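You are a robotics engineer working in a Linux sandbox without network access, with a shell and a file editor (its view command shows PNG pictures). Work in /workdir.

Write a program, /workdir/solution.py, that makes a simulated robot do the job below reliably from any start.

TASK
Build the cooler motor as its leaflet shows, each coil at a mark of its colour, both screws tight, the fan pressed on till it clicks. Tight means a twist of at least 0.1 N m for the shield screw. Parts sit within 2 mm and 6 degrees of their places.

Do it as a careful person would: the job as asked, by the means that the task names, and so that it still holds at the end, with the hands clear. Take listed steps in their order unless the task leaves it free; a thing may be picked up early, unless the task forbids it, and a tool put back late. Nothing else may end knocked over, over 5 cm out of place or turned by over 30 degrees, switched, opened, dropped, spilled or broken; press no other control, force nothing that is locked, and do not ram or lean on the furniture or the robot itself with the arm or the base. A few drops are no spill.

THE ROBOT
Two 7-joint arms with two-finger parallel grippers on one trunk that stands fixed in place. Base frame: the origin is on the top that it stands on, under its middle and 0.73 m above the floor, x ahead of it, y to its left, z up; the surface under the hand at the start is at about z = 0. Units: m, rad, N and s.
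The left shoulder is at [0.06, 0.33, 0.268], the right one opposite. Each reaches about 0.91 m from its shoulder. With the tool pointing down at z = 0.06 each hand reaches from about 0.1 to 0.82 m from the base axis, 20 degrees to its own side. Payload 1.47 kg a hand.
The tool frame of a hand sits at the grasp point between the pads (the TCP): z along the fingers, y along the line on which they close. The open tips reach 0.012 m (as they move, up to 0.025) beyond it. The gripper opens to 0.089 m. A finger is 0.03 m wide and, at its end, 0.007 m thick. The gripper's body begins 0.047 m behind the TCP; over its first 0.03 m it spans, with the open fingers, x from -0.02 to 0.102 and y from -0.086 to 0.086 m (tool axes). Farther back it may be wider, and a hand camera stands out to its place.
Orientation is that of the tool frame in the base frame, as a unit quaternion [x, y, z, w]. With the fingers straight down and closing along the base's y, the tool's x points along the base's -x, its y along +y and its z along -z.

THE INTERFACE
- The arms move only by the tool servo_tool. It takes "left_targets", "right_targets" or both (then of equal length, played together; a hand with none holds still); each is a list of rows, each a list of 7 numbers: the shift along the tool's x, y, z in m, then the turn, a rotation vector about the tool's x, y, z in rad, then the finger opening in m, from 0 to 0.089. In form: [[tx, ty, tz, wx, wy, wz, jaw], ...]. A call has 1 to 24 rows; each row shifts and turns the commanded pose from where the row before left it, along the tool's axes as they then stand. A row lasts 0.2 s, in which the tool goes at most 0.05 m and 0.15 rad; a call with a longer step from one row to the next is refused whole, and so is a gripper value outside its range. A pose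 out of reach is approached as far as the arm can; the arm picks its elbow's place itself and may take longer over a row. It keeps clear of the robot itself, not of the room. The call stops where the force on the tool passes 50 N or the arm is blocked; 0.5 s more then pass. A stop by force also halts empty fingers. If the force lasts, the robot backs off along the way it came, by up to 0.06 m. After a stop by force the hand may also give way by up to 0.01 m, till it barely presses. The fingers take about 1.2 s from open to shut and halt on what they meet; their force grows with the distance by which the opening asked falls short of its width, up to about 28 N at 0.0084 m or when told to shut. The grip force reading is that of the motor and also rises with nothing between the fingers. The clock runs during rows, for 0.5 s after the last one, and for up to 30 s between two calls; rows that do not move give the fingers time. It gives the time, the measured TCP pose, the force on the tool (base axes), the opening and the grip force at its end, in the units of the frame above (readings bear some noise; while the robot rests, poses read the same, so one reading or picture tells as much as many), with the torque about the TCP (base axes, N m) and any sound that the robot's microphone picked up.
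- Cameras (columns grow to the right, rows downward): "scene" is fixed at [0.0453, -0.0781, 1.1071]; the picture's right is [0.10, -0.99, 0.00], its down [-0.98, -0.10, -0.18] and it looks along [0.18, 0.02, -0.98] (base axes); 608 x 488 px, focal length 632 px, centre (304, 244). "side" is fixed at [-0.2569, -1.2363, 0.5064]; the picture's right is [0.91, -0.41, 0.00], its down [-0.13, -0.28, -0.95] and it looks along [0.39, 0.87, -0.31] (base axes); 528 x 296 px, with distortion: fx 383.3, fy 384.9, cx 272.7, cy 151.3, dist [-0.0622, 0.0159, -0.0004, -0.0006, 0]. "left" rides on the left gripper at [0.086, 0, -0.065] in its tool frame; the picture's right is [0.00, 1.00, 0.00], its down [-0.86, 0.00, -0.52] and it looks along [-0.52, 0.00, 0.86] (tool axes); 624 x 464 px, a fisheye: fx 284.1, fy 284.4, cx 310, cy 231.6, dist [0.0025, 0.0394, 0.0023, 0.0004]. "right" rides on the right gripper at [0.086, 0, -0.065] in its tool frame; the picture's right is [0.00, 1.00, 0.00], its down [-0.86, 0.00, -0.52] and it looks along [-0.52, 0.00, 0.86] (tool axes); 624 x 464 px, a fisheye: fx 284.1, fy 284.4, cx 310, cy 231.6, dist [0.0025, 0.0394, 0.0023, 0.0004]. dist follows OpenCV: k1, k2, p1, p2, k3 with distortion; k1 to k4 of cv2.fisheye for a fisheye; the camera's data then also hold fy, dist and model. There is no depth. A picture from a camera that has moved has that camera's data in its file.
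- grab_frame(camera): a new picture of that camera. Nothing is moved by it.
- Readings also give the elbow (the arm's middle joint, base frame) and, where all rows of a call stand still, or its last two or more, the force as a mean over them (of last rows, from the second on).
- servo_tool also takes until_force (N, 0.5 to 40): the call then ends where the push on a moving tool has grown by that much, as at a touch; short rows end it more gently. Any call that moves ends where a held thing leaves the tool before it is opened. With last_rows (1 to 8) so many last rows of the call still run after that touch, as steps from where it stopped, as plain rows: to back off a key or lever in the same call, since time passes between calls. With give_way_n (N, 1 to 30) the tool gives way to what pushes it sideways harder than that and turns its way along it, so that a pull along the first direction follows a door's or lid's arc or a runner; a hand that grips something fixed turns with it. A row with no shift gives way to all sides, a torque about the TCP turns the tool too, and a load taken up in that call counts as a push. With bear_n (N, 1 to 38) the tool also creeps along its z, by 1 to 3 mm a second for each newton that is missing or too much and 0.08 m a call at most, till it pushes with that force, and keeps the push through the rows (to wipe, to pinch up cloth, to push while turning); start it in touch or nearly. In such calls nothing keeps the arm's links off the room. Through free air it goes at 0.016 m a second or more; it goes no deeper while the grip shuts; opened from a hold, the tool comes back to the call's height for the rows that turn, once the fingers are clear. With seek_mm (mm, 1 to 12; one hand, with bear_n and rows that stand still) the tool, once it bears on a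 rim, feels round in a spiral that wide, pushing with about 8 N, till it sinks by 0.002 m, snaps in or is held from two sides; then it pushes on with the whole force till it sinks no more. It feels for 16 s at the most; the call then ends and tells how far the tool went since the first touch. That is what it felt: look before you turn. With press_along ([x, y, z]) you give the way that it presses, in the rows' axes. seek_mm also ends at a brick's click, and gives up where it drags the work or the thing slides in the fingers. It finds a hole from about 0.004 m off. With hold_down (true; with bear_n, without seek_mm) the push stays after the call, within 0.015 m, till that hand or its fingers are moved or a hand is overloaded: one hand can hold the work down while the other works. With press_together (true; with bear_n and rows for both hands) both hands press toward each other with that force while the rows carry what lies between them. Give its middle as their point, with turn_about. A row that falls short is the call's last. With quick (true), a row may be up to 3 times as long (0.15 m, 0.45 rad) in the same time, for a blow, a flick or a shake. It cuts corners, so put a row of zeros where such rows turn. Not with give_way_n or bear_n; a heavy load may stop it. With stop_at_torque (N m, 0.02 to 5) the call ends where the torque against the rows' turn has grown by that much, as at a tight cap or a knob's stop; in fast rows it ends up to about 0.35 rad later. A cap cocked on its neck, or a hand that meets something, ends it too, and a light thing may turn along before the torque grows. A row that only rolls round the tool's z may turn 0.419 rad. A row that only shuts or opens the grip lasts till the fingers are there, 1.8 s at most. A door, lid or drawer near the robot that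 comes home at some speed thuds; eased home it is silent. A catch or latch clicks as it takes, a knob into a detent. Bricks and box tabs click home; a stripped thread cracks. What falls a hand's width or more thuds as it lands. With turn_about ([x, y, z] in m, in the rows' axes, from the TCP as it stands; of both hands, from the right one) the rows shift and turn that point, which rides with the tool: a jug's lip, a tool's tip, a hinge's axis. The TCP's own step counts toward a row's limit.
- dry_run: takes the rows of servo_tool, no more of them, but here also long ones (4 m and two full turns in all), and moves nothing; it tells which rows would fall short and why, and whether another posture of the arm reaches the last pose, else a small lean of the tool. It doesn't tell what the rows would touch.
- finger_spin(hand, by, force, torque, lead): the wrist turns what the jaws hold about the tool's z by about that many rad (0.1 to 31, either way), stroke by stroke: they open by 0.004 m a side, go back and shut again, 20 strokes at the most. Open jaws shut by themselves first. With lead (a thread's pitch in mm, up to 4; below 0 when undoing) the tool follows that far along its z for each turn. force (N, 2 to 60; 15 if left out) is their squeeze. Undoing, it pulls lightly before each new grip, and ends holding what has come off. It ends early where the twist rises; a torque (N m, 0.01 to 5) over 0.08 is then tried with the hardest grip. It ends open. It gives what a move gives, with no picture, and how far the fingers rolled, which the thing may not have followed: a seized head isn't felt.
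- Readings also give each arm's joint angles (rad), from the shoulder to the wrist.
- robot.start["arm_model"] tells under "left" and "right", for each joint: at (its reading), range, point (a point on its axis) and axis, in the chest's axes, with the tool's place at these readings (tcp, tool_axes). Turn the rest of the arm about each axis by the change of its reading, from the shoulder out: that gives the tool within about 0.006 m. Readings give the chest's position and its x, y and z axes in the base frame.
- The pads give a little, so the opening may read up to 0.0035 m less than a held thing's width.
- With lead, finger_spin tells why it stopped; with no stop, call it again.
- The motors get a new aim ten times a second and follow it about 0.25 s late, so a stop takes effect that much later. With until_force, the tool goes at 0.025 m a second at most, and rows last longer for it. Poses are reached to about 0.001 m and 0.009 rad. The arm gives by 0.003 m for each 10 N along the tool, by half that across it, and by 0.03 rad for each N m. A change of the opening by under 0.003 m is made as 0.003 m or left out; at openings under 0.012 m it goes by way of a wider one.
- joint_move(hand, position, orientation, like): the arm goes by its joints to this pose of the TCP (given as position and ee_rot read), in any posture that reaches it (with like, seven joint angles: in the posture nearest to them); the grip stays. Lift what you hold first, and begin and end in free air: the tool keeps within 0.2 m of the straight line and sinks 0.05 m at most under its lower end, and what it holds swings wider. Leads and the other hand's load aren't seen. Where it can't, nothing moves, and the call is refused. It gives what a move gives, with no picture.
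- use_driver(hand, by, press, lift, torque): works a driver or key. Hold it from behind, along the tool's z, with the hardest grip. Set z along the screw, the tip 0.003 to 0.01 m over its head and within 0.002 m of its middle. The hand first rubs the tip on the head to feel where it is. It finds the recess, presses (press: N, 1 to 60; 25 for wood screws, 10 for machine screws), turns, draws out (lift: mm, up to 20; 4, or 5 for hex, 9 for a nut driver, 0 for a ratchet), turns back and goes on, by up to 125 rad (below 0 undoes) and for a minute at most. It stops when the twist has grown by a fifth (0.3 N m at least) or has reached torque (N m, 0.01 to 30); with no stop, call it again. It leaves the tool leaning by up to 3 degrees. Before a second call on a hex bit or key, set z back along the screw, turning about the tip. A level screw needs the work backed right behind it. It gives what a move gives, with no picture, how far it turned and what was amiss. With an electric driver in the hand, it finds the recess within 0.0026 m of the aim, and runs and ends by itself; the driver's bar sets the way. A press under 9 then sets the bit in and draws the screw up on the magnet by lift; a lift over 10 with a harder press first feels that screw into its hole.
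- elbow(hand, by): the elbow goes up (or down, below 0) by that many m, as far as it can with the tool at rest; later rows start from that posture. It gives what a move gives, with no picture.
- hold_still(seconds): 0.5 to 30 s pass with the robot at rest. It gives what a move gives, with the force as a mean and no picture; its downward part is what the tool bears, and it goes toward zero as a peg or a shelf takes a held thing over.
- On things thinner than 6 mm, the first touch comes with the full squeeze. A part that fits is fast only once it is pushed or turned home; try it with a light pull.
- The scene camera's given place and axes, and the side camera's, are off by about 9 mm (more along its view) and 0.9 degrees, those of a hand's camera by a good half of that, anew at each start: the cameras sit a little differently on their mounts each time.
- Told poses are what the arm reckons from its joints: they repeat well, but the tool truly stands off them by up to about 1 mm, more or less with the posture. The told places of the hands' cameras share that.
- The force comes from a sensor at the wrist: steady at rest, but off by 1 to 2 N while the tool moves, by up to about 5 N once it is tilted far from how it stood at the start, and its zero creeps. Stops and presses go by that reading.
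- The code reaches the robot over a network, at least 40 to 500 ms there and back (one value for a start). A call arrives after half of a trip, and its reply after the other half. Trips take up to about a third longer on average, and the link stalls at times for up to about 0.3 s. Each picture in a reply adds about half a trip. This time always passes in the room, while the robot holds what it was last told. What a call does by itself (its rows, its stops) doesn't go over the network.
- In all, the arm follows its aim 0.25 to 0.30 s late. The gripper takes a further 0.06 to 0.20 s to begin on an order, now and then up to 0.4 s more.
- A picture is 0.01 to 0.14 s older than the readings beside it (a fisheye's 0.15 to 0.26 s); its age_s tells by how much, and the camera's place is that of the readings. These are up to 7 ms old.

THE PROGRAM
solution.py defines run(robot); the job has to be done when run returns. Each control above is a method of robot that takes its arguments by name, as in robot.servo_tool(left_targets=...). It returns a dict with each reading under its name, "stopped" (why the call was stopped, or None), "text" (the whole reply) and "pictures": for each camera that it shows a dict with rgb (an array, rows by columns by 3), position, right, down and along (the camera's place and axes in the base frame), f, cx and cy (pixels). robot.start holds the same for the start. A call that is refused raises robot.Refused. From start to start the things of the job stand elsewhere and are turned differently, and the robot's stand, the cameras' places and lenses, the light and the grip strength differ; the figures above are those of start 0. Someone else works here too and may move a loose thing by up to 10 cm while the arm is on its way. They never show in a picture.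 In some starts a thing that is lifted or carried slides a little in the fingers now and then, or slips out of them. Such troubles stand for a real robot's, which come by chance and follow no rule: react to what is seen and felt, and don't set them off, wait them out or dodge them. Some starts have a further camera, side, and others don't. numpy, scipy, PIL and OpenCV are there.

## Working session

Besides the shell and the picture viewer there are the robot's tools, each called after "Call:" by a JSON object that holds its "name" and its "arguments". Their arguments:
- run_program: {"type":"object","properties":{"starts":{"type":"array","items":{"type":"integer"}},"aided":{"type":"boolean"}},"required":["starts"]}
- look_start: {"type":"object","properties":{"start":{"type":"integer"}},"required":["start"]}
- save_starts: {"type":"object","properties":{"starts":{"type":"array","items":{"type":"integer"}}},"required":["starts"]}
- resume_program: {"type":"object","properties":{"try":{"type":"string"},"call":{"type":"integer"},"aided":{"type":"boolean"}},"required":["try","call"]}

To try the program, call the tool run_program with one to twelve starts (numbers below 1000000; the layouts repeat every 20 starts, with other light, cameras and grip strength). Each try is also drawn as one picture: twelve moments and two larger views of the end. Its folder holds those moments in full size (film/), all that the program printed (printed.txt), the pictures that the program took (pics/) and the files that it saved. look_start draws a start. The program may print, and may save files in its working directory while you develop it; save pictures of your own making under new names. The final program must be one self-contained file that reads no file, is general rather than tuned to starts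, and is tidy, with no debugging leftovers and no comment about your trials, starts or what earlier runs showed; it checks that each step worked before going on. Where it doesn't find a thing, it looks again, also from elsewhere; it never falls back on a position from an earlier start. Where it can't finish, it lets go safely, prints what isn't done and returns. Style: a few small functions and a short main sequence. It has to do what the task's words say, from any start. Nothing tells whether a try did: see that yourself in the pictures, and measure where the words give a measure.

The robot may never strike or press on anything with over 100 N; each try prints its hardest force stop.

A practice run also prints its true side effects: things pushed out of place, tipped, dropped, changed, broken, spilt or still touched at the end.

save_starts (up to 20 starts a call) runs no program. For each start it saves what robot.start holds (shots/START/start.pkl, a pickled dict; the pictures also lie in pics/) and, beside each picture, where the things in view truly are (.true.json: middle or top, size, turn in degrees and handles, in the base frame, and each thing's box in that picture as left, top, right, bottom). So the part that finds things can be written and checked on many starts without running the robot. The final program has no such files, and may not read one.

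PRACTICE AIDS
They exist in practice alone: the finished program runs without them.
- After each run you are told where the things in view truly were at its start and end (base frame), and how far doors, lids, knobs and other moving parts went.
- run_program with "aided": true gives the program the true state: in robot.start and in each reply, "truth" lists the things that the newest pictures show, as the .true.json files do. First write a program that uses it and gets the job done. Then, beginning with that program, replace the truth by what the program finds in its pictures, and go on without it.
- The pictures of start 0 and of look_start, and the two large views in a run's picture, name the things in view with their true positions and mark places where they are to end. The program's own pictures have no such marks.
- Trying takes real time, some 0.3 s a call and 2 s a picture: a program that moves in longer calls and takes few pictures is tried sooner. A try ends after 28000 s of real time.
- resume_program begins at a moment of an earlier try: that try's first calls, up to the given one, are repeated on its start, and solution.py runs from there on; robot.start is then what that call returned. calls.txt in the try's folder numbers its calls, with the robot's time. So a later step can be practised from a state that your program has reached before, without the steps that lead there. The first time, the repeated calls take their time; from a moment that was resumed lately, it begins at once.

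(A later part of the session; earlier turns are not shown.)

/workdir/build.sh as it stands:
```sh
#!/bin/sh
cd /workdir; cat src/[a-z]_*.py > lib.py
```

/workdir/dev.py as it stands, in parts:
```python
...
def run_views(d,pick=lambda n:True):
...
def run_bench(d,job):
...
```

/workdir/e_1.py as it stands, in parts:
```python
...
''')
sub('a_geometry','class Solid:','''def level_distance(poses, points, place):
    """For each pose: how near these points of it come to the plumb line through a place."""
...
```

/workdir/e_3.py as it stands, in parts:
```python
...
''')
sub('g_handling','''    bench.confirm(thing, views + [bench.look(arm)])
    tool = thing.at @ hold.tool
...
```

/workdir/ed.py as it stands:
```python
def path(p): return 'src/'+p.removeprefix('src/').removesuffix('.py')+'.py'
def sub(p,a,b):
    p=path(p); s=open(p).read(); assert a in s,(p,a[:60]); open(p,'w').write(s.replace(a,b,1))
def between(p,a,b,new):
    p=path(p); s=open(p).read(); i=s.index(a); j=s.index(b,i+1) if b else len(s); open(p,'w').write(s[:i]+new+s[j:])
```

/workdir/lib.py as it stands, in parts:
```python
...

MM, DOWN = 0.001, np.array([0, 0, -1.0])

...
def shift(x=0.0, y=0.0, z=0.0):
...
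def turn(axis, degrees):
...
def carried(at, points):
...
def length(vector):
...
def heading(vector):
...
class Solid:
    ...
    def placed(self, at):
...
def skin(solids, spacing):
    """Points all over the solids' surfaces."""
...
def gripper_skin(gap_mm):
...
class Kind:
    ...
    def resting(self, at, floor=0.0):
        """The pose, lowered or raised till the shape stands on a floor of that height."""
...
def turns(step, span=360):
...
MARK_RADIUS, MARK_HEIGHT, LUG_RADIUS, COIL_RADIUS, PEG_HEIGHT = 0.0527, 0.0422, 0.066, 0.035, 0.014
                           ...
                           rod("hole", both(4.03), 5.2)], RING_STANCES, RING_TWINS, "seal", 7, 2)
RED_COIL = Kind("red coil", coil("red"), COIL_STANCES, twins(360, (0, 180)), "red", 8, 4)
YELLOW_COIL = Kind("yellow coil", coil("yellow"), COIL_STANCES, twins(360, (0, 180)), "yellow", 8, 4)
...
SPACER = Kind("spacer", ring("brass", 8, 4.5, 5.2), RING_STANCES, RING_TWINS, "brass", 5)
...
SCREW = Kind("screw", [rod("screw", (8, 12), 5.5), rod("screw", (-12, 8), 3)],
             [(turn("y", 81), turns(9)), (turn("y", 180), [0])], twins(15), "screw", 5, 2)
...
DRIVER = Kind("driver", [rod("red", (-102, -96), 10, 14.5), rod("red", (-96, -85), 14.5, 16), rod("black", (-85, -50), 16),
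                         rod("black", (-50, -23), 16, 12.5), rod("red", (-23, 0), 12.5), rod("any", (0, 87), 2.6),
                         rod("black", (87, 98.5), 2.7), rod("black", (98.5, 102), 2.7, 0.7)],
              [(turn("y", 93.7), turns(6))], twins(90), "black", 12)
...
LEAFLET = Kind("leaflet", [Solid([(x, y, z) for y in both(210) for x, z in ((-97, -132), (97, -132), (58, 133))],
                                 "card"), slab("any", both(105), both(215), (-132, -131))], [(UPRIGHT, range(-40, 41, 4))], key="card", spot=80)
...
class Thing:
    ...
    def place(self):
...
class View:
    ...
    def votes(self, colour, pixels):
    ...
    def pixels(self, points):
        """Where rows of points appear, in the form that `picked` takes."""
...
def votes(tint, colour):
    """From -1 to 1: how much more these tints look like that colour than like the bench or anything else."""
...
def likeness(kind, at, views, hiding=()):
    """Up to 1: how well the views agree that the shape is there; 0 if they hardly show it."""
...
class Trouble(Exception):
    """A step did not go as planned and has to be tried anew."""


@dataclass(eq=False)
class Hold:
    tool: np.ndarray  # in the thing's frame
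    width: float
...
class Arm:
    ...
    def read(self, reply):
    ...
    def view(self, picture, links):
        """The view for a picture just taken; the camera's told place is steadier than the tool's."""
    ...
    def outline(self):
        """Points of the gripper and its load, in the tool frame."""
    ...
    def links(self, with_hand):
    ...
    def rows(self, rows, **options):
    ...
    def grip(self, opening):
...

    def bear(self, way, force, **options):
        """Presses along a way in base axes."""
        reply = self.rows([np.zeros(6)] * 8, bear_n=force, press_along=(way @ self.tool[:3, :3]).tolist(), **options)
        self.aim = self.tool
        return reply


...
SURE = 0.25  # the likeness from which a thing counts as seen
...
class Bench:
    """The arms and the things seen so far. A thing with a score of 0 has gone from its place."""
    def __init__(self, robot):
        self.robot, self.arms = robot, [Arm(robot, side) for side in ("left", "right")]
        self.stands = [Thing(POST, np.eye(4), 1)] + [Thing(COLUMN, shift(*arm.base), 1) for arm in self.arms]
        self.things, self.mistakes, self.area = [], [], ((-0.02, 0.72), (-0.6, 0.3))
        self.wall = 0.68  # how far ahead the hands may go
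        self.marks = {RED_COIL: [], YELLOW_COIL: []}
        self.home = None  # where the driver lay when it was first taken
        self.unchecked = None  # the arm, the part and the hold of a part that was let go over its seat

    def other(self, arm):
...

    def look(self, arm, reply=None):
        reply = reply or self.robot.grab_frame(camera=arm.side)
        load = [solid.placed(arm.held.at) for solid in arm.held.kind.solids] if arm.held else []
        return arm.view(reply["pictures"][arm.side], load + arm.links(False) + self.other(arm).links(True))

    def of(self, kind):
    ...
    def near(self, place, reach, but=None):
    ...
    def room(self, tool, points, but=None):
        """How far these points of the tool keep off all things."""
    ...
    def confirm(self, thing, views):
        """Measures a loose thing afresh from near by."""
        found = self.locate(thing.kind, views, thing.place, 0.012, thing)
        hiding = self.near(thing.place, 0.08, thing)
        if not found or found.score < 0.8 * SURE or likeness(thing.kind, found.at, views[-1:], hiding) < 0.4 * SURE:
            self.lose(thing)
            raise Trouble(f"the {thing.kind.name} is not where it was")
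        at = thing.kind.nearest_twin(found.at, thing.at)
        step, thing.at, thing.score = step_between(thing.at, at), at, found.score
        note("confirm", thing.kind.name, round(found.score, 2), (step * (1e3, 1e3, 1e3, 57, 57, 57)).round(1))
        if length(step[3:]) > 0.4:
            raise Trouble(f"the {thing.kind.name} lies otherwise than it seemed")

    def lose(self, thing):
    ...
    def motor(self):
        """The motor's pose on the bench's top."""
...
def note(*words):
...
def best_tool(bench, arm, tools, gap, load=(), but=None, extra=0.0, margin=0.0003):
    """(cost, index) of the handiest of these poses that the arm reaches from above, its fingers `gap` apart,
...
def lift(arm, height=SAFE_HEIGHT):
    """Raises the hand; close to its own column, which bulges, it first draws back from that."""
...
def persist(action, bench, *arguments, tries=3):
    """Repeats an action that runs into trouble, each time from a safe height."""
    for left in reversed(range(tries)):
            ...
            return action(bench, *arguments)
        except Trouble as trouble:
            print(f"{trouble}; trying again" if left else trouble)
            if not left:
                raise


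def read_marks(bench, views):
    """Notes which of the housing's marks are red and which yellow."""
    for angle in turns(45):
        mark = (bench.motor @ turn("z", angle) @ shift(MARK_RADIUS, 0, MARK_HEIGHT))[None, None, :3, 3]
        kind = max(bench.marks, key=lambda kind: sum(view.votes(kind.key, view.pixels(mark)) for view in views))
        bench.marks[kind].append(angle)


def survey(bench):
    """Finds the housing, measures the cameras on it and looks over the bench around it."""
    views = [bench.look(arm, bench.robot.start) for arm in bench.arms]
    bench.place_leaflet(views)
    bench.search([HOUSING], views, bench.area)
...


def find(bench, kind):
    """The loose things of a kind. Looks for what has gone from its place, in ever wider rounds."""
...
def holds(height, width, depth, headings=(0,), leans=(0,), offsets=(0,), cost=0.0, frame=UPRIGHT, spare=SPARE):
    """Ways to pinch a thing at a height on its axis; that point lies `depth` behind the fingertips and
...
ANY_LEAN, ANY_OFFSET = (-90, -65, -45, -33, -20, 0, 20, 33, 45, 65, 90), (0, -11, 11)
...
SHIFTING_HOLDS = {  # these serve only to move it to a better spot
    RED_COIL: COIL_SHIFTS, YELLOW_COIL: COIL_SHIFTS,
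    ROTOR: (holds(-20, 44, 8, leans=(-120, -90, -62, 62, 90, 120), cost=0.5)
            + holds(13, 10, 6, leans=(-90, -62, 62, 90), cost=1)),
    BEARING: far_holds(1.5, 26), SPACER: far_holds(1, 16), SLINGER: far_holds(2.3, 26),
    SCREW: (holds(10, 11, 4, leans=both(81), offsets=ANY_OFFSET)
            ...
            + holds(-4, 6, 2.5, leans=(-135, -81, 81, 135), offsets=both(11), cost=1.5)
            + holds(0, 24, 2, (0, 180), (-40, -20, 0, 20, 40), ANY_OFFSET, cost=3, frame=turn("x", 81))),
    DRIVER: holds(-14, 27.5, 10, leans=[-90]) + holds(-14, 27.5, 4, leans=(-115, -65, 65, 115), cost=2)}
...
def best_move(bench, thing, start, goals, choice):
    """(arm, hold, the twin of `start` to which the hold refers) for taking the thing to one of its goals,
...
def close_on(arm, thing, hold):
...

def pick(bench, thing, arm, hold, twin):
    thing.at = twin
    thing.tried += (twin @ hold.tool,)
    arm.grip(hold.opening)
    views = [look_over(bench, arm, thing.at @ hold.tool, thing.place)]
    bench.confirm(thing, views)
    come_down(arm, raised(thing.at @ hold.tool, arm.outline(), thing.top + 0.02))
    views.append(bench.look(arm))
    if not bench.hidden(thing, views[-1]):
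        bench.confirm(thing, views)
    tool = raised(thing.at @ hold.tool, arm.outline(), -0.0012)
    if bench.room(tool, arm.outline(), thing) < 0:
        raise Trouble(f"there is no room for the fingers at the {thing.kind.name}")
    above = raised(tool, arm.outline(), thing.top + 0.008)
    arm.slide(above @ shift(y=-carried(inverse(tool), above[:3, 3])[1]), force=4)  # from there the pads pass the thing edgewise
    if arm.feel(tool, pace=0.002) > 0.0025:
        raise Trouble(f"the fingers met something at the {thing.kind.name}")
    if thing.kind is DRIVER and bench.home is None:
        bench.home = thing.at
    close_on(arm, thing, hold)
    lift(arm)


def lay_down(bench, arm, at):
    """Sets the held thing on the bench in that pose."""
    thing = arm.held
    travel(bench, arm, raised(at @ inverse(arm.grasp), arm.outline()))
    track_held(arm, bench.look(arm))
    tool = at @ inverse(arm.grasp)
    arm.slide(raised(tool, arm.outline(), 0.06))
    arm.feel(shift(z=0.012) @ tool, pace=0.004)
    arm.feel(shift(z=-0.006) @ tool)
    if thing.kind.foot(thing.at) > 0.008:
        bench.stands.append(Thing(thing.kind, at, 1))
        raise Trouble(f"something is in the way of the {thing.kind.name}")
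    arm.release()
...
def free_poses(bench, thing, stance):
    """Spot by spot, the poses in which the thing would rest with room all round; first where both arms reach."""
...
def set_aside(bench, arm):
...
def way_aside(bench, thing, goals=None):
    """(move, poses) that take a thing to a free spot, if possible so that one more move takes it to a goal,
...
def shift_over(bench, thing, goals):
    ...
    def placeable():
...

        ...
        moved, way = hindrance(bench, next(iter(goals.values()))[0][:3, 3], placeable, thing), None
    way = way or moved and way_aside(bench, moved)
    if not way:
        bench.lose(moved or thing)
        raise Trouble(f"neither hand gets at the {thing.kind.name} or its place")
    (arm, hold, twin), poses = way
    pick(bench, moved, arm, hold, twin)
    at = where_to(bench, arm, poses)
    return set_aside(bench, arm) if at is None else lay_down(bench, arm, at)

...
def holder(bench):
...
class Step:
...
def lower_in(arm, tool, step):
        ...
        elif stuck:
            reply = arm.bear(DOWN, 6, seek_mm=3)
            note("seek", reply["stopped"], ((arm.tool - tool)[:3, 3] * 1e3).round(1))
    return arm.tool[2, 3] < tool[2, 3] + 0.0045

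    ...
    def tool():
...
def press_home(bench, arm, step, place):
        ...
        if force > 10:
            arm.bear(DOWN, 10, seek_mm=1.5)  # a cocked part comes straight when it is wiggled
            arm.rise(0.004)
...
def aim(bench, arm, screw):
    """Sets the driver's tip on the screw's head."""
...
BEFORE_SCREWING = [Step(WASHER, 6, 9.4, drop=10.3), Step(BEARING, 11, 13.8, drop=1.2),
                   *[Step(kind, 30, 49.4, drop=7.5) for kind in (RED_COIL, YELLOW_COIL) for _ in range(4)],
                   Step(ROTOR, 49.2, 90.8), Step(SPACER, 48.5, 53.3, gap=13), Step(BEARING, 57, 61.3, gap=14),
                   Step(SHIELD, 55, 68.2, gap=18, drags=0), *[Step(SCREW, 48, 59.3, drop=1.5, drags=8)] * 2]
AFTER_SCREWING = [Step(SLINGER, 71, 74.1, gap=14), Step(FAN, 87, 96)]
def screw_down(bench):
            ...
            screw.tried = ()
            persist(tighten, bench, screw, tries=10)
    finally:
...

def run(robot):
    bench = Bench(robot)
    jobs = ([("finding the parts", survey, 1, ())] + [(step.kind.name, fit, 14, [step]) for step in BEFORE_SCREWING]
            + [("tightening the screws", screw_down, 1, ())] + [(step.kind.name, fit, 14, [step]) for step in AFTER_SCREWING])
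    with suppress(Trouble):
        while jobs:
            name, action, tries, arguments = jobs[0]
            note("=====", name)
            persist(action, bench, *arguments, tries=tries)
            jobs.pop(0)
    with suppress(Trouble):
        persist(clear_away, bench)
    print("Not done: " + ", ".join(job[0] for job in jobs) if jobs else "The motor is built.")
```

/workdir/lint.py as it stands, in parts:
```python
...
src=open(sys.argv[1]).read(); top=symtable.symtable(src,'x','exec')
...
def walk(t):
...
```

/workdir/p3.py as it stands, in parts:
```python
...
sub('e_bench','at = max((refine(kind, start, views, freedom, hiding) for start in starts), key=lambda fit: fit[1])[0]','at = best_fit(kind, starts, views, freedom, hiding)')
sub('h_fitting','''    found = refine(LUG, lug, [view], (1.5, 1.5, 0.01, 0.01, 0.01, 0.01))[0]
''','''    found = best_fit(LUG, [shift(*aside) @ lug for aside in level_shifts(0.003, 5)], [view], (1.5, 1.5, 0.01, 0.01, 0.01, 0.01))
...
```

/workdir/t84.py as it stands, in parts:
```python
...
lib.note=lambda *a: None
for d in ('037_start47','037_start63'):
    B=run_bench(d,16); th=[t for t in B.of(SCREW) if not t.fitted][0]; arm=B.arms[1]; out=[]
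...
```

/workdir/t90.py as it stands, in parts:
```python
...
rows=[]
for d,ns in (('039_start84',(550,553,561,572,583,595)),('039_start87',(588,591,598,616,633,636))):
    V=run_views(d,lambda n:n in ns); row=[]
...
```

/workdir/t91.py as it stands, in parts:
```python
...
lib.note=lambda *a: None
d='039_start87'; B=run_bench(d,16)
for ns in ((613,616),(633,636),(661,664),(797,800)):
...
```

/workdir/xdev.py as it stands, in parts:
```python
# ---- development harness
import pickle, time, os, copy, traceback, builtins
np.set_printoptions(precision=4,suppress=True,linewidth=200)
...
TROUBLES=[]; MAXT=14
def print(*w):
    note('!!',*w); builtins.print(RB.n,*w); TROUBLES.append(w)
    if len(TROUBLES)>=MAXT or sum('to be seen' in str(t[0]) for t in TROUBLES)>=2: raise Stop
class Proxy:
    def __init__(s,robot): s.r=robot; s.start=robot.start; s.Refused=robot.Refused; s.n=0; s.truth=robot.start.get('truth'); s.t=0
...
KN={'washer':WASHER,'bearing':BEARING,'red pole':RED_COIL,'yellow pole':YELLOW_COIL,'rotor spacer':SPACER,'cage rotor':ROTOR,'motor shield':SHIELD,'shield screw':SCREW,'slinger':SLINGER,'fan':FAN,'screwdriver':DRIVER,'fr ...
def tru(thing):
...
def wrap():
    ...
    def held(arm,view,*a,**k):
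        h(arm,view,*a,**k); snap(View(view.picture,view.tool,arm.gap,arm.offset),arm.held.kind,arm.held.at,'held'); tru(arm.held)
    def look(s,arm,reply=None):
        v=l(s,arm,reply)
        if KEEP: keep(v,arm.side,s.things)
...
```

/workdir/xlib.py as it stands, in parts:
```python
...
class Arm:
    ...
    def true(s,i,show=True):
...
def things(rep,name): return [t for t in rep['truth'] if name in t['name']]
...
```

```bash
cd /workdir && cat > e2.py <<'EOF'
from ed import *
# confirm
sub('e_bench','''        hiding = self.near(thing.place, 0.08, thing)
        if not found or found.score < 0.8 * SURE or likeness(thing.kind, found.at, views[-1:], hiding) < 0.4 * SURE:
''','''        hiding = self.near(thing.place, 0.08, thing)
        least = -found.score if found and thing.kind is SCREW else 0.4 * SURE  # a screw mirrors the colours round it
        if not found or found.score < 0.8 * SURE or likeness(thing.kind, found.at, views[-1:], hiding) < least:
''')
sub('e_bench','''    def look(self, arm, reply=None):
        reply = reply or self.robot.grab_frame(camera=arm.side)
        load = [solid.placed(arm.held.at) for solid in arm.held.kind.solids] if arm.held else []
        return arm.view(reply["pictures"][arm.side], load + arm.links(False) + self.other(arm).links(True))
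''','''    def look(self, arm):
        picture = self.robot.grab_frame(camera=arm.side)["pictures"][arm.side]
        load = [solid.placed(arm.held.at) for solid in arm.held.kind.solids] if arm.held else []
        return arm.view(picture, load + arm.links(False) + self.other(arm).links(True))
''')
sub('e_bench','''        self.marks = {RED_COIL: [], YELLOW_COIL: []}
''','''        self.marks = {}  # for each kind of coil, the angles of its marks on the housing
''')
between('f_moves','def read_marks','def survey','''def read_marks(bench, views):
    """Notes which four of the housing's marks are yellow and which red."""
    def redness(angle):
        mark = (bench.motor @ turn("z", angle) @ shift(MARK_RADIUS, 0, MARK_HEIGHT))[None, None, :3, 3]
        return sum((view.votes("red", view.pixels(mark)) - view.votes("yellow", view.pixels(mark))).sum() for view in views)

    angles = sorted(turns(45), key=redness)
    bench.marks = {YELLOW_COIL: sorted(angles[:4]), RED_COIL: sorted(angles[4:])}


''')
sub('f_moves','''    views = [bench.look(arm, bench.robot.start) for arm in bench.arms]
''','''    bench.things.clear()
    views = [bench.look(arm) for arm in bench.arms]
''')
sub('f_moves','''        except Trouble as trouble:
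            print(f"{trouble}; trying again" if left else trouble)
''','''        except SETBACKS as trouble:
            print(f"{trouble}; trying again" if left else trouble)
''')
sub('d_arm','''    """A step did not go as planned and has to be tried anew."""

''','''    """A step did not go as planned and has to be tried anew."""


SETBACKS = Trouble, ArithmeticError, LookupError, ValueError  # a poor picture may leave nothing to reckon with

''')
sub('g_handling','''holds(0, 24, 2, (0, 180), (-40, -20, 0, 20, 40), ANY_OFFSET, cost=3, frame=turn("x", 81))),''',
 '''holds(0, 24, 4, (0, 180), offsets=ANY_OFFSET, cost=3, frame=turn("x", 81))),''')
sub('g_handling','''def pick(bench, thing, arm, hold, twin):
    thing.at = twin
''','''def reach_for(bench, thing, arm, hold, twin):
    """Brings the fingers to a thing, which is measured anew on the way."""
    thing.at = twin
''')
sub('g_handling','''    if thing.kind is DRIVER and bench.home is None:
        bench.home = thing.at
    close_on(arm, thing, hold)
    lift(arm)
''','''

def pick(bench, thing, arm, hold, twin):
    reach_for(bench, thing, arm, hold, twin)
    if thing.kind is DRIVER and bench.home is None:
        bench.home = thing.at
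    arm.grip(0)
    if arm.gap < 0.002:
        bench.lose(thing)
    close_on(arm, thing, hold)
    lift(arm)


def way_to_touch(bench, thing):
    """(arm, hold) for setting the tips of the shut fingers on top of a thing; None if neither hand gets there."""
    corners = carried(thing.at, thing.kind.corners)
    top = inverse(thing.at) @ shift(*corners[corners[:, 2] > thing.top - 0.001].mean(0))
    choice = [hold for lean, offset in ((0, 0), (0, 11), (0, -11), (15, 12), (-15, -12), (35, 13), (-35, -13))
              for hold in holds(0, 0, 0, turns(15), [lean], [offset], frame=top, spare=0)]
    tools, costs = [thing.at @ hold.tool for hold in choice], np.array([hold.cost for hold in choice])
    options = {arm: best_tool(bench, arm, tools, 0, but=thing, extra=costs, margin=0.001) for arm in bench.arms}
    arm = min(options, key=lambda arm: options[arm][0])
    return None if options[arm][1] is None else (arm, choice[options[arm][1]])


def drag_clear(bench, thing, arm, hold):
    """Draws a thing that lies too close to others for any hold toward the open, under the fingertips."""
    reach_for(bench, thing, arm, hold, thing.at)
    shapes = arm.outline(), carried(inverse(arm.aim) @ thing.at, thing.kind.corners)
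    way = max((0.035 * turn("z", angle)[:3, 0] for angle in turns(15)), key=lambda way: sum(
        bench.room(shift(*way * share) @ arm.aim, shape, thing) for share in (0.15, 0.5, 1) for shape in shapes))
    arm.rows([np.zeros(6)] * 5 + [np.r_[way @ arm.aim[:3, :3] / 14, 0, 0, 0]] * 14, bear_n=4)
    arm.aim, thing.score = arm.tool, 0.0
    lift(arm)
''')
sub('g_handling','''    way = way or moved and way_aside(bench, moved)
    if not way:
''','''    way = way or moved and way_aside(bench, moved)
    touch = not way and placeable() and way_to_touch(bench, thing)
    if touch:
        drag_clear(bench, thing, *touch)
        raise Trouble(f"the {thing.kind.name} had to be drawn out of a corner")
    if not way:
''')
sub('h_fitting','''            reply = arm.bear(DOWN, 6, seek_mm=3)
            note("seek", reply["stopped"], ((arm.tool - tool)[:3, 3] * 1e3).round(1))
''','''            arm.wiggle(6, 3)
            note("seek", ((arm.tool - tool)[:3, 3] * 1e3).round(1))
''')
sub('h_fitting','arm.bear(DOWN, 10, seek_mm=1.5)  # a cocked part comes straight when it is wiggled','arm.wiggle(10, 1.5)  # that brings a cocked part straight')
between('d_arm','    def bear(',None,'''    def wiggle(self, force, reach_mm):
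        """Presses down with that force while feeling round in a spiral."""
        self.rows([np.zeros(6)] * 8, bear_n=force, press_along=(-self.tool[2, :3]).tolist(), seek_mm=reach_mm)
        self.aim = self.tool
''')
sub('a_geometry','MM, DOWN = 0.001, np.array([0, 0, -1.0])','MM = 0.001')
sub('z_main','persist(tighten, bench, screw, tries=10)','persist(tighten, bench, screw, tries=12)')
between('z_main','def run(',None,'''def run(robot):
    bench = Bench(robot)
    before, after = ([(step.kind.name, fit, [step], 16) for step in steps] for steps in (BEFORE_SCREWING, AFTER_SCREWING))
    jobs = [("finding the parts", survey, [], 3), *before, ("tightening the screws", screw_down, [], 1), *after]
    with suppress(*SETBACKS):
        while jobs:
            _, action, arguments, tries = jobs[0]
            persist(action, bench, *arguments, tries=tries)
            jobs.pop(0)
    with suppress(*SETBACKS):
        persist(clear_away, bench)
    print("Not done: " + ", ".join(job[0] for job in jobs) if jobs else "The motor is built.")
''')
s=open('xdev.py').read()
s=s.replace("def look(s,arm,reply=None):\n        v=l(s,arm,reply)","def look(s,arm):\n        v=l(s,arm)")
s=s.replace("    note('!!',*w); builtins.print(RB.n,*w); TROUBLES.append(w)\n","    note('!!',*w); builtins.print(RB.n,*w); TROUBLES.append(w)\n    if isinstance(sys.exc_info()[1],SETBACKS[1:]): builtins.print(traceback.format_exc()[-700:])\n").replace("import pickle, time,","import sys, pickle, time,")
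open('xdev.py','w').write(s)
EOF
python e2.py && ./build.sh && python lint.py lib.py && grep -n "DOWN\|\.bear(" lib.py
cat > t93.py <<'EOF'
from dev import *
import lib
lib.note=lambda *a: None
def tell(B,th,kind):
    t=time.time(); w=way_aside(B,th); tt=way_to_touch(B,th)
    return ('aside',w[0][0].side,round(w[0][1].width*1e3),(w[0][2]@w[0][1].tool)[:3,2].round(2)) if w else None, tt and (tt[0].side,(th.at@tt[1].tool)[:3,2].round(2),round(tt[1].cost,1)), round(time.time()-t)
for d in ('039_start87','039_start84','037_start47','037_start63'):
    B=run_bench(d,16); th=[t for t in B.of(SCREW) if not t.fitted][0]; print(d,th.place,tell(B,th,SCREW),flush=True)
JOB={'screw':15,'red':5,'spacer':12}; K={'screw':SCREW,'red':RED_COIL,'spacer':SPACER}
for l in open('mc1.txt'):
    w=l.replace('red coil','red').split()
    if 'NONE' not in w: continue
    kind=K[w[0]]; B=run_bench(w[1],JOB[w[0]]); th=[t for t in B.of(kind) if not t.fitted][0]
    p=(B.motor@turn('z',float(w[6]))@shift(float(w[8])*MM))[:3,3]
    at=kind.resting(shift(*p)@kind.stances[int(w[2])][0]); want=float(w[10])+heading(p-B.motor[:3,3])
    th.at=shift(*p)@turn('z',want-heading(at[:3,2 if kind is SCREW else 0]))@shift(*-p)@at
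    tt=way_to_touch(B,th); print(w[0],w[2],w[4],round(B.room(th.at,skin(kind.solids,.004),th)*1e3,1),tt and (tt[0].side,round(tt[1].cost,1)),end=' | ',flush=True)
EOF
python t93.py 2>&1 | cut -c1-2500
```

```text
unused: []
unused methods: []
039_start87 [ 0.586  -0.2289  0.0048] (('aside', 'right', 24, array([ 0.08,  0.24, -0.97])), ('right', array([ 0.41,  0.41, -0.82]), 2.9), 4)
039_start84 [ 0.584  -0.3039  0.0048] (('aside', 'right', 24, array([-0.36,  0.33, -0.87])), ('right', array([-0., -0., -1.]), 0.8), 3)
037_start47 [ 0.5865 -0.2295  0.0048] (('aside', 'right', 24, array([ 0.08,  0.24, -0.97])), ('right', array([ 0.41,  0.41, -0.82]), 2.9), 3)
037_start63 [0.3386 0.0053 0.0048] (None, ('left', array([-0., -0., -1.]), 0.8), 16)
screw 0 0.1 0.3 None | screw 0 0.1 0.3 None | screw 0 0.6 0.8 None | red 4 13.4 13.1 ('left', 0.0) | red 4 5.0 4.9 ('left', 0.0) | screw 0 0.9 0.5 ('left', 0.8) | red 4 9.5 9.2 ('left', 0.0) | screw 0 2.1 2.0 None | screw 0 0.6 0.7 ('left', 0.8) | red 4 10.1 9.5 ('right', 0.0) | screw 0 1.3 1.6 None | screw 0 0.9 0.7 ('left', 0.8) | screw 0 1.7 1.9 ('left', 0.8) | red 4 1.9 2.3 ('left', 0.0) | screw 0 1.4 1.7 ('left', 0.8) | screw 0 0.3 0.2 None | red 0 8.1 8.1 ('right', 0.0) | screw 0 10.1 10.0 ('right', 0.8) | red 4 3.5 3.9 ('left', 0.0) | screw 0 8.2 8.5 ('left', 0.8) | red 2 0.7 0.5 ('right', 0.0) | red 4 4.8 5.2 ('left', 0.0) | spacer 0 2.4 2.3 None | red 3 5.9 6.0 ('left', 0.0) | red 3 0.3 0.2 ('left', 0.0) | screw 0 3.4 3.0 ('right', 0.8) | spacer 0 1.1 1.1 ('right', 0.8) | red 1 6.8 6.9 ('right', 0.0) | red 4 2.3 2.2 ('right', 0.0) | red 4 3.8 3.2 ('right', 0.0) | screw 0 7.5 7.7 ('right', 0.8) | red 4 5.5 5.7 ('left', 0.0) | screw 0 1.9 1.9 ('left', 0.8) | red 3 1.0 0.8 ('left', 0.0) | red 4 2.0 2.6 ('left', 0.0) | 
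```

```bash
cd /workdir && cat > e3.py <<'EOF'
from ed import *
sub('g_handling','''    choice = [hold for lean, offset in ((0, 0), (0, 11), (0, -11), (15, 12), (-15, -12), (35, 13), (-35, -13))
              for hold in holds(0, 0, 0, turns(15), [lean], [offset], frame=top, spare=0)]
    tools, costs = [thing.at @ hold.tool for hold in choice], np.array([hold.cost for hold in choice])
''','''    choice = [Hold(hold.tool @ shift(y=aside * MM), 0, hold.cost + abs(aside) / 5, 0) for aside in (0, -4.5, 4.5)
              for lean, offset in ((0, 0), (0, 11), (0, -11), (15, 12), (-15, -12), (35, 13), (-35, -13))
              for hold in holds(0, 0, 0, turns(15), [lean], [offset], frame=top)]
    tools, costs = [thing.at @ hold.tool for hold in choice], np.array([hold.cost for hold in choice])
''')
EOF
python e3.py; cat > x_exp.py <<'EOF'

def where(bench,kind):
    return [(np.array(t['centre'])*1e3).round().tolist()+[t['tilt']] for t in RB.truth or [] if next((k for n,k in KN.items() if n in t['name']),None) is kind]
def exp_drag(bench,kind):
    th=sorted(find(bench,kind),key=lambda t:-t.place[0])[0]; p=th.place.copy(); w=way_to_touch(bench,th)
    note('DRAG',kind.name,p,w and (w[0].side,w[1].cost))
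    drag_clear(bench,th,*w); note('hand',w[0].tool[:3,3])
    n=len(bench.things); find(bench,kind); note('NOW',bench.things[-1].place,round(bench.things[-1].at[2,2],2),'moved',round(length(bench.things[-1].place-p)*1e3)); tru(bench.things[-1])
def exp_long(bench):
    if holder(bench): set_aside(bench,holder(bench))
    th=sorted(find(bench,SCREW),key=lambda t:-t.place[0])[0]
    poses=next(free_poses(bench,th,0)); m=best_move(bench,th,th.at,dict.fromkeys(bench.arms,poses),[h for h in SHIFTING_HOLDS[SCREW] if h.width>.02])
    note('LONG',th.place,(m[2]@m[1].tool)[:3,2].round(2),m[1].cost); pick(bench,th,*m); set_aside(bench,m[0])
def exp_corner(bench,kind):
    th=sorted(find(bench,kind),key=lambda t:-t.place[0])[0]
def real_run(robot):
    bench=Bench(robot); persist(survey,bench)
    for a,x in ((exp_long,()),(exp_long,()),(exp_drag,[SCREW]),(exp_drag,[RED_COIL]),(exp_drag,[SPACER]),(exp_drag,[SCREW]),(exp_long,())):
        with suppress(*SETBACKS): persist(a,bench,*x,tries=2)
EOF
./build.sh; cat lib.py xdev.py x_exp.py > solution.py; python lint.py lib.py
```

```text
unused: []
unused methods: []
```

Call:
{"name": "run_program", "arguments": {"starts": [7,4,3], "aided": true}}

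```text
start 7: the program ran to its end; ended at 237 s after 88 calls; force stops 0; side effects: none; picture: runs/040_start7/film.png
truly, at the start (base frame, m): blued spring washer middle [0.24, -0.172, 0.015], turned -90.0 degrees; sealed motor bearing middle [0.24, -0.227, 0.018], turned -90.0 degrees; red pole coil middle [0.265, 0.163, 0.02], turned 106.0 degrees; yellow pole coil middle [0.221, 0.115, 0.02], turned 79.0 degrees; red pole coil middle [0.142, 0.247, 0.02], turned -167.0 degrees; yellow pole coil middle [0.298, 0.216, 0.02], turned -20.0 degrees; red pole coil middle [0.221, 0.255, 0.02], turned 50.0 degrees; yellow pole coil middle [0.331, 0.307, 0.02], turned 112.0 degrees; red pole coil middle [0.18, 0.328, 0.02], turned 40.0 degrees; yellow pole coil middle [0.345, 0.415, 0.02], turned 157.0 degrees; cage rotor middle [0.236, -0.065, 0.042], turned 137.0 degrees; brass rotor spacer middle [0.299, -0.281, 0.005], turned 107.0 degrees; sealed motor bearing middle [0.24, -0.283, 0.018], turned -90.0 degrees; upper motor shield middle [0.435, 0.175, 0.013], turned -10.0 degrees; black water slinger middle [0.167, -0.055, 0.003], turned -138.0 degrees; shield screw middle [0.587, -0.228, 0.004], turned -80.0 degrees
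truly, at the end (base frame, m): blued spring washer middle [0.24, -0.172, 0.015], turned -90.0 degrees; sealed motor bearing middle [0.24, -0.227, 0.018], turned -90.0 degrees; red pole coil middle [0.265, 0.163, 0.02], turned 106.0 degrees; yellow pole coil middle [0.221, 0.115, 0.02], turned 79.0 degrees; red pole coil middle [0.142, 0.247, 0.02], turned -167.0 degrees; yellow pole coil middle [0.298, 0.216, 0.02], turned -20.0 degrees; red pole coil middle [0.221, 0.255, 0.02], turned 50.0 degrees; yellow pole coil middle [0.331, 0.307, 0.02], turned 112.0 degrees; red pole coil middle [0.18, 0.328, 0.02], turned 40.0 degrees; yellow pole coil middle [0.345, 0.415, 0.02], turned 157.0 degrees; cage rotor middle [0.236, -0.065, 0.042], turned 137.0 degrees; sealed motor bearing middle [0.24, -0.283, 0.018], turned -90.0 degrees; upper motor shield middle [0.435, 0.175, 0.013], turned -10.0 degrees; black water slinger middle [0.167, -0.055, 0.003], turned -138.0 degrees; shield screw middle [0.587, -0.228, 0.004], turned -80.0 degrees; shield screw middle [0.3, 0.09, 0.004], turned 157.0 degrees
Traceback (most recent call last):
  File "solution.py", line 2132, in run
    try: real_run(RB)
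         ~~~~~~~~^^^^
  File "solution.py", line 2160, in real_run
    with suppress(*SETBACKS): persist(a,bench,*x,tries=2)
                              ~~~~~~~^^^^^^^^^^^^^^^^^^^^
  File "solution.py", line 2126, in top
    r=p(action,bench,*a,**k)
  File "solution.py", line 1311, in persist
    return action(bench, *arguments)
  File "solution.py", line 2154, in exp_long
    note('LONG',th.place,(m[2]@m[1].tool)[:3,2].round(2),m[1].cost); pick(bench,th,*m); set_aside(bench,m[0])
                          ~^^^
TypeError: 'NoneType' object is not subscriptable

calls 88 t 237.2 real 360

start 4: the program ran to its end; ended at 495 s after 197 calls; force stops 0; side effects: none; picture: runs/040_start4/film.png
truly, at the start (base frame, m): blued spring washer middle [0.24, -0.222, 0.015], turned -90.0 degrees; sealed motor bearing middle [0.24, -0.277, 0.018], turned -90.0 degrees; red pole coil middle [0.184, 0.149, 0.02], turned 35.0 degrees; yellow pole coil middle [0.18, -0.007, 0.02], turned 28.0 degrees; red pole coil middle [0.258, 0.142, 0.02], turned 37.0 degrees; yellow pole coil middle [0.313, 0.093, 0.02], turned 9.0 degrees; red pole coil middle [0.112, 0.139, 0.02], turned 4.0 degrees; yellow pole coil middle [0.316, 0.195, 0.02], turned 23.0 degrees; red pole coil middle [0.177, 0.206, 0.02], turned 23.0 degrees; yellow pole coil middle [0.328, 0.267, 0.02], turned 90.0 degrees; cage rotor middle [0.479, -0.094, 0.042], turned 29.0 degrees; brass rotor spacer middle [0.278, -0.465, 0.005], turned 87.0 degrees; sealed motor bearing middle [0.24, -0.333, 0.018], turned -90.0 degrees; upper motor shield middle [0.435, 0.125, 0.013], turned -10.0 degrees; black water slinger middle [0.233, -0.036, 0.003], turned 25.0 degrees; shield screw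 middle [0.379, -0.253, 0.004], turned -72.0 degrees
truly, at the end (base frame, m): blued spring washer middle [0.24, -0.222, 0.015], turned -90.0 degrees; sealed motor bearing middle [0.24, -0.277, 0.018], turned -90.0 degrees; red pole coil middle [0.184, 0.149, 0.02], turned 35.0 degrees; yellow pole coil middle [0.18, -0.007, 0.02], turned 28.0 degrees; red pole coil middle [0.259, 0.176, 0.02], turned 37.0 degrees; yellow pole coil middle [0.313, 0.093, 0.02], turned 9.0 degrees; red pole coil middle [0.112, 0.139, 0.02], turned 4.0 degrees; yellow pole coil middle [0.316, 0.195, 0.02], turned 23.0 degrees; red pole coil middle [0.177, 0.206, 0.02], turned 23.0 degrees; yellow pole coil middle [0.328, 0.267, 0.02], turned 90.0 degrees; cage rotor middle [0.479, -0.094, 0.042], turned 29.0 degrees; brass rotor spacer middle [0.256, -0.451, 0.005], turned 87.0 degrees; sealed motor bearing middle [0.24, -0.333, 0.018], turned -90.0 degrees; upper motor shield middle [0.435, 0.125, 0.013], turned -10.0 degrees; black water slinger middle [0.233, -0.036, 0.003], turned 25.0 degrees; shield screw middle [0.42, 0.03, 0.004], turned -135.0 degrees
calls 197 t 494.8 real 698

start 3: the program ran to its end; ended at 426 s after 178 calls; force stops 0; side effects: none; picture: runs/040_start3/film.png
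truly, at the start (base frame, m): blued spring washer middle [0.19, -0.122, 0.015], turned -90.0 degrees; sealed motor bearing middle [0.19, -0.177, 0.018], turned -90.0 degrees; red pole coil middle [0.088, 0.084, 0.02], turned -121.0 degrees; yellow pole coil middle [0.216, 0.12, 0.02], turned 21.0 degrees; red pole coil middle [0.137, 0.233, 0.02], turned 73.0 degrees; yellow pole coil middle [0.241, 0.186, 0.02], turned 11.0 degrees; red pole coil middle [0.234, 0.249, 0.02], turned 37.0 degrees; yellow pole coil middle [0.337, 0.377, 0.02], turned -42.0 degrees; red pole coil middle [0.159, 0.482, 0.02], turned 109.0 degrees; yellow pole coil middle [0.338, 0.48, 0.02], turned -16.0 degrees; cage rotor middle [0.185, 0.028, 0.042], turned -71.0 degrees; brass rotor spacer middle [0.095, -0.035, 0.005], turned -166.0 degrees; sealed motor bearing middle [0.19, -0.233, 0.018], turned -90.0 degrees; upper motor shield middle [0.356, 0.228, 0.013], turned 93.0 degrees; black water slinger middle [0.093, -0.103, 0.003], turned 15.0 degrees; shield screw middle [0.352, -0.121, 0.004], turned -46.0 degrees
truly, at the end (base frame, m): blued spring washer middle [0.19, -0.122, 0.015], turned -90.0 degrees; sealed motor bearing middle [0.19, -0.177, 0.018], turned -90.0 degrees; red pole coil middle [0.088, 0.084, 0.02], turned -121.0 degrees; yellow pole coil middle [0.216, 0.12, 0.02], turned 21.0 degrees; red pole coil middle [0.137, 0.233, 0.02], turned 73.0 degrees; yellow pole coil middle [0.241, 0.186, 0.02], turned 11.0 degrees; red pole coil middle [0.254, 0.271, 0.014], turned 38.0 degrees; yellow pole coil middle [0.337, 0.377, 0.02], turned -42.0 degrees; red pole coil middle [0.159, 0.482, 0.02], turned 109.0 degrees; yellow pole coil middle [0.338, 0.48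, 0.02], turned -16.0 degrees; cage rotor middle [0.185, 0.028, 0.042], turned -71.0 degrees; brass rotor spacer middle [0.125, -0.027, 0.005], turned -165.0 degrees; sealed motor bearing middle [0.19, -0.233, 0.018], turned -90.0 degrees; upper motor shield middle [0.356, 0.228, 0.013], turned 93.0 degrees; black water slinger middle [0.093, -0.103, 0.003], turned 15.0 degrees; shield screw middle [0.352, -0.121, 0.004], turned -46.0 degrees
Traceback (most recent call last):
  File "solution.py", line 2132, in run
    try: real_run(RB)
         ~~~~~~~~^^^^
  File "solution.py", line 2160, in real_run
    with suppress(*SETBACKS): persist(a,bench,*x,tries=2)
                              ~~~~~~~^^^^^^^^^^^^^^^^^^^^
  File "solution.py", line 2126, in top
    r=p(action,bench,*a,**k)
  File "solution.py", line 1311, in persist
    return action(bench, *arguments)
  File "solution.py", line 2154, in exp_long
    note('LONG',th.place,(m[2]@m[1].tool)[:3,2].round(2),m[1].cost); pick(bench,th,*m); set_aside(bench,m[0])
                          ~^^^
TypeError: 'NoneType' object is not subscriptable

calls 178 t 426.0 real 648
```

```bash
cd /workdir && for s in 7 4 3; do echo == $s; python lg.py 040_start$s 60 300 'track|joint_move|confirm|held|move |other|^ *[0-9]+ +(screw|red coil|spacer|yellow coil|washer|bearing|rotor|shield|fan|driver|slinger|rail|block|leaflet|housing) ' | cut -c1-200; done
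```

```text
== 7

69 dict_values([[45, 135, 225, 315], [0, 90, 180, 270]])
69 LONG [0.606 -0.3252 0.0048] [-0. 0. -1.] 3.0 | [-18.5 97.2 -0.8] yaw -80.0 144 tilt 81 | [-19. 97.7 -0.8] yaw -80.0 144 tilt 81
79 gap 24.8 24.0 | [-0.2 1.1 0.5] yaw 162.0 -53 tilt 81
86 . servo_tool r touch@12 [0.2 0.1 0.2]
== 4

63 dict_values([[45, 135, 225, 315], [0, 90, 180, 270]])
63 LONG [0.5845 -0.3037 0.0048] [-0.36 0.33 -0.87] 3.7857142857142856 | [-204.5 49.7 -0.8] yaw -72.0 -40 tilt 81 | [-204. 49.7 -0.8] yaw -72.0 -40 tilt 81
72 . servo_tool r touch@11 [-0.2 -0.7 0.4]
73 gap 24.3 24.0 | [78.4 -282.6 -121.7] yaw -72.0 127 tilt 81
80 . servo_tool r touch@12 [0. -0.2 0.5]
82 LONG [0.3795 -0.2532 0.0048] [0. 0. -1.] 3.0 | [0. 1.7 -0.8] yaw -72.0 81 tilt 81 | [0. 1.2 -0.8] yaw -72.0 81 tilt 81
91 gap 24.3 24.0 | [0.2 -0.2 0.9] yaw 119.0 -91 tilt 81
97 . servo_tool r touch@14 [0. -0.3 0.]
99 DRAG screw [0.42 0.03 0.0048] ('right', 0.0) | [1.5 1.5 -0.8] yaw 119.0 -90 tilt 81 | [1.5 2. -0.8] yaw 119.0 -90 tilt 81
109 hand [0.4587 0.0102 0.1422]
118 NOW [0.4245 0.0115 0.0048] 0.16 moved 19 | [0.5 1.5 -0.8] yaw -44.0 54 tilt 82
118 DRAG red coil [0.2575 0.1402 0.02] ('right', 0.0) | [0.8 1.5 0.] yaw 37.0 35 tilt 0 | [0.9 1.1 0.] yaw 37.0 34 tilt 0
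129 hand [0.2571 0.1752 0.1427]
139 NOW [0.2578 0.1748 0.02] 1.0 moved 35 | [1.2 1.2 0.] yaw 37.0 36 tilt 0
139 DRAG spacer [0.2783 -0.4647 0.0045] ('right', 0.0) | [0.4 -0.2 0.5] yaw 87.0 0 tilt 0 | [0.2 0.2 0.5] yaw 87.0 -7 tilt 0
150 hand [0.2478 -0.4478 0.1439]
159 NOW [0.256 -0.4514 0.0045] 1.0 moved 26 | [-0. 0.4 0.5] yaw 87.0 5 tilt 0
159 DRAG screw [0.4245 0.0115 0.0048] ('right', 0.0) | [1. 2. -0.8] yaw -44.0 54 tilt 82 | [1. 2. -0.8] yaw -44.0 54 tilt 82
170 hand [0.4631 0.0091 0.1435]
179 NOW [0.4335 0.01 0.0048] 0.16 moved 9 | [0.5 1. -0.8] yaw 3.0 63 tilt 81
179 LONG [0.4335 0.01 0.0048] [0. -0. -1.] 3.7857142857142856 | [-0.5 0.5 -0.8] yaw 3.0 -27 tilt 81 | [-1. -0. -0.8] yaw 3.0 -27 tilt 81
189 gap 24.3 24.0 | [1.1 0.4 0.5] yaw -147.0 -164 tilt 82
195 . servo_tool r touch@13 [0.4 -0.3 -0.1]
== 3

63 dict_values([[45, 135, 225, 315], [0, 90, 180, 270]])
63 LONG [0.3775 -0.3036 0.0048] [-0. -0. -1.] 3.0 | [-25. 183.6 -0.8] yaw -46.0 -126 tilt 81 | [-26. 183.6 -0.8] yaw -46.0 -126 tilt 81
73 gap 24.4 24.0 | [-8.7 -89.6 -118.7] yaw -46.0 -54 tilt 81
79 . servo_tool r touch@16 [0.2 0.7 1.2]
81 LONG [0.36 -0.03 0.0048] [0. -0. -1.] 3.0 | [-8. -90.5 -0.8] yaw -46.0 -54 tilt 81 | [-8. -91. -0.8] yaw -46.0 -54 tilt 81
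91 gap 24.4 24.0 | [-8. -90.2 -120.1] yaw -46.0 -19 tilt 81
97 . servo_tool l touch@14 [-0.1 0. 0.5]
99 DRAG screw [0.36 -0.03 0.0048] ('left', 0.0) | [-7.5 -91. -0.8] yaw -46.0 -18 tilt 81 | [-8. -90.5 -0.8] yaw -46.0 -18 tilt 81
109 hand [0.3978 -0.0292 0.1444]
118 NOW [0.3755 -0.037 0.0048] 0.16 moved 17 | [-23.5 -84. -0.8] yaw -46.0 72 tilt 81
118 DRAG red coil [0.2349 0.2477 0.02] ('left', 1.6904761904761905) | [-0.7 0.6 0.] yaw 37.0 38 tilt 0 | [-0.5 0.7 0.] yaw 37.0 38 tilt 0
127 . servo_tool l touch@5 [-0.2 -0.2 0.3]
129 hand [0.253 0.2763 0.1484]
138 NOW [0.2543 0.2703 0.0133] -0.0 moved 31 | [-0.3 0.7 0.7] yaw 38.0 -137 tilt 90
138 DRAG spacer [0.0963 -0.0334 0.0045] ('left', 2.873015873015873) | [-0.5 0.2 0.5] yaw -166.0 -25 tilt 0 | [-0.5 0.2 0.5] yaw -166.0 -30 tilt 0
149 hand [0.131 -0.0272 0.1459]
158 NOW [0.125 -0.0275 0.0045] 1.0 moved 29 | [0. 0.5 0.5] yaw -165.0 21 tilt 0
158 DRAG screw [0.3755 -0.037 0.0048] ('left', 0.0) | [-24. -83.5 -0.8] yaw -46.0 72 tilt 81 | [-23.5 -84. -0.8] yaw -46.0 72 tilt 81
169 hand [0.396 0.0022 0.1431]
178 NOW [0.3815 -0.021 0.012] -1.0 moved 19 | [-29.5 -100. -8.] yaw -46.0 180 tilt 81
```

```bash
cd /workdir && cat > t94.py <<'EOF'
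from dev import *
import lib
lib.note=lambda *a: None
def tell(B,th):
    t=time.time(); w=way_aside(B,th); tt=way_to_touch(B,th)
    out=['aside',w[0][0].side,round(w[0][1].width*1e3),(w[0][2]@w[0][1].tool)[:3,2].round(2),round(B.room(w[0][2]@w[0][1].tool,gripper_skin(round(w[0][1].opening/MM)),th)*1e3,1)] if w else [None]
    if tt: out+=['touch',(th.at@tt[1].tool)[:3,2].round(2),round(B.room(th.at@tt[1].tool,gripper_skin(0),th)*1e3,1)]
    return out
B=run_bench('039_start87',16)
for d,n in (('040_start7',72),('039_start87',588),('037_start47',None),('034_start47',None)):
    V=run_views(d,lambda k:k==n) if n else None
    if n and not V: V=run_views(d,lambda k:n<k<n+6)
    B.things=V[0].things if n else run_bench(d,16).things
    th=min(B.of(SCREW),key=lambda t:length(t.place-(.587,-.228,0))); L=B.of(LEAFLET)[0]
    print(d,th.place,round(heading(th.at[:3,2])),L.place,round(heading(L.at[:3,0]),1),tell(B,th),flush=True)
print([(t['centre'],t['yaw'],t['size']) for t in json.load(open(glob.glob('shots/7/pics/*scene.true.json')[0])) if 'leaf' in t['name']])
EOF
python t94.py 2>&1 | cut -c1-300
```

```text
040_start7 [ 0.587  -0.2292  0.0048] 162 [0.6316 0.0011 0.132 ] -0.3 [None, 'touch', array([ 0.5 ,  0.29, -0.82]), 1.2]
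039_start87 [ 0.586  -0.2289  0.0048] 162 [0.6302 0.0075 0.132 ] -0.0 ['aside', 'right', 24, array([ 0.08,  0.24, -0.97]), 3.4, 'touch', array([ 0.41,  0.41, -0.82]), 2.0]
037_start47 [ 0.5865 -0.2295  0.0048] 162 [0.6305 0.0063 0.132 ] -0.2 ['aside', 'right', 24, array([ 0.08,  0.24, -0.97]), 3.3, 'touch', array([ 0.41,  0.41, -0.82]), 1.6]
034_start47 [ 0.586  -0.2295  0.0048] 162 [0.6318 0.0065 0.132 ] -0.5 ['aside', 'right', 24, array([ 0.08,  0.24, -0.97]), 3.5, 'touch', array([ 0.41,  0.41, -0.82]), 2.1]
Traceback (most recent call last):
  File "/workdir/t94.py", line 16, in <module>
    print([(t['centre'],t['yaw'],t['size']) for t in json.load(open(glob.glob('shots/7/pics/*scene.true.json')[0])) if 'leaf' in t['name']])
                                                                                                                                 ~^^^^^^^^
TypeError: string indices must be integers, not 'str'
```

```bash
cd /workdir && python - <<'EOF'
from ed import *
sub('g_handling','but=thing, extra=costs, margin=0.001)','but=thing, extra=costs)')
EOF
cat > final.py <<'EOF'
"""lib.py -> solution.py without the development notes."""
import ast,subprocess
subprocess.run(['./build.sh']); src=open('lib.py').read(); lines=src.split('\n'); drop=set()
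for n in ast.walk(ast.parse(src)):
    isnote=isinstance(n,ast.Expr) and isinstance(n.value,ast.Call) and getattr(n.value.func,'id',0)=='note'
    if isnote or isinstance(n,ast.If) and getattr(n.test,'id',0)=='DEBUG' or isinstance(n,ast.Assign) and getattr(n.targets[0],'id',0)=='DEBUG':
        drop|=set(range(n.lineno-1,n.end_lineno))
    if isinstance(n,ast.FunctionDef) and n.name=='note': drop|=set(range(n.lineno-3,n.end_lineno))
out='\n'.join(l for i,l in enumerate(lines) if i not in drop); open('solution.py','w').write(out)
tree=ast.parse(out)
for f in ast.walk(tree):
    if isinstance(f,ast.FunctionDef):
        st={n.id for n in ast.walk(f) if isinstance(n,ast.Name) and isinstance(n.ctx,ast.Store)}|{a.arg for a in f.args.args}
        ld={n.id for n in ast.walk(f) if isinstance(n,ast.Name) and isinstance(n.ctx,ast.Load)}
        if st-ld-{'_','self'}: print('unused local',f.name,st-ld-{'_','self'})
print(len(out.split('\n')),'lines; longest',max(map(len,out.split('\n'))), 'blank x3' if '\n\n\n\n' in out else '')
subprocess.run(['python','lint.py','solution.py'])
EOF
python final.py; grep -n "note\|DEBUG\|print(\|open(" solution.py | cut -c1-160; awk 'length>130{print NR": "length}' solution.py
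```

```text
unused: []
unused methods: []
2022 lines; longest 144 
1301:            print(f"{trouble}; trying again" if left else trouble)
2021:    print("Not done: " + ", ".join(job[0] for job in jobs) if jobs else "The motor is built.")
295: 144
1165: 132
1202: 135
1207: 132
1934: 133
```

```bash
cd /workdir && for n in 295 1165 1202 1207 1934; do sed -n "$((n-1)),$((n+1))p" solution.py; echo --; done; awk 'length>120' solution.py | wc -l
```

```text
LEAFLET = Kind("leaflet", [Solid([(x, y, z) for y in both(210) for x, z in ((-97, -132), (97, -132), (58, 133))],
                                 "card"), slab("any", both(105), both(215), (-132, -131))], [(UPRIGHT, range(-40, 41, 4))], key="card", spot=80)
TIP = np.array([0, 0, 0.102])
--
    """A roomier pose from which a straight way leads to this one, or else the pose itself."""
    ways = (np.array([x, y * arm.base[1], 0.25]) - tool[:3, 3] for x, y in ((0.32, 0.6), (0.36, 1), (0.3, 0), (0.2, 1.7), (0, 1.7)))
    gates = (shift(*way * 0.18 / max(length(way), 0.18)) @ tool for way in ways)
--
        rays = unit(place + level_shifts(0.005, 2) - camera[:3, 3])
        return (rays @ camera[:3, 2]).mean() > 0.84 and cast(gripper(round(arm.gap / MM))[:-1], tool, camera[:3, 3], rays)[1].max() < 0

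--
    aside = (place - (high @ arm.mount)[:3, 3]) * (1, 1, 0)
    tools = np.array([shift(*aside * share) @ high @ shift(y=side) for side in (0, -0.02, 0.02) for share in (1, 0.7, 0.4, 0.2, 0)])
    (angles, costs), (plain, cost) = arm.postures(tools), arm.postures([high])
--
    for _ in range(calls):
        stop = arm.rows([(0, 0, 0, 0, 0, angle / calls / 17)] * 17, turn_about=tip_of(arm, np.eye(4)).tolist(), **options)["stopped"]
        if stop:
--
39
```

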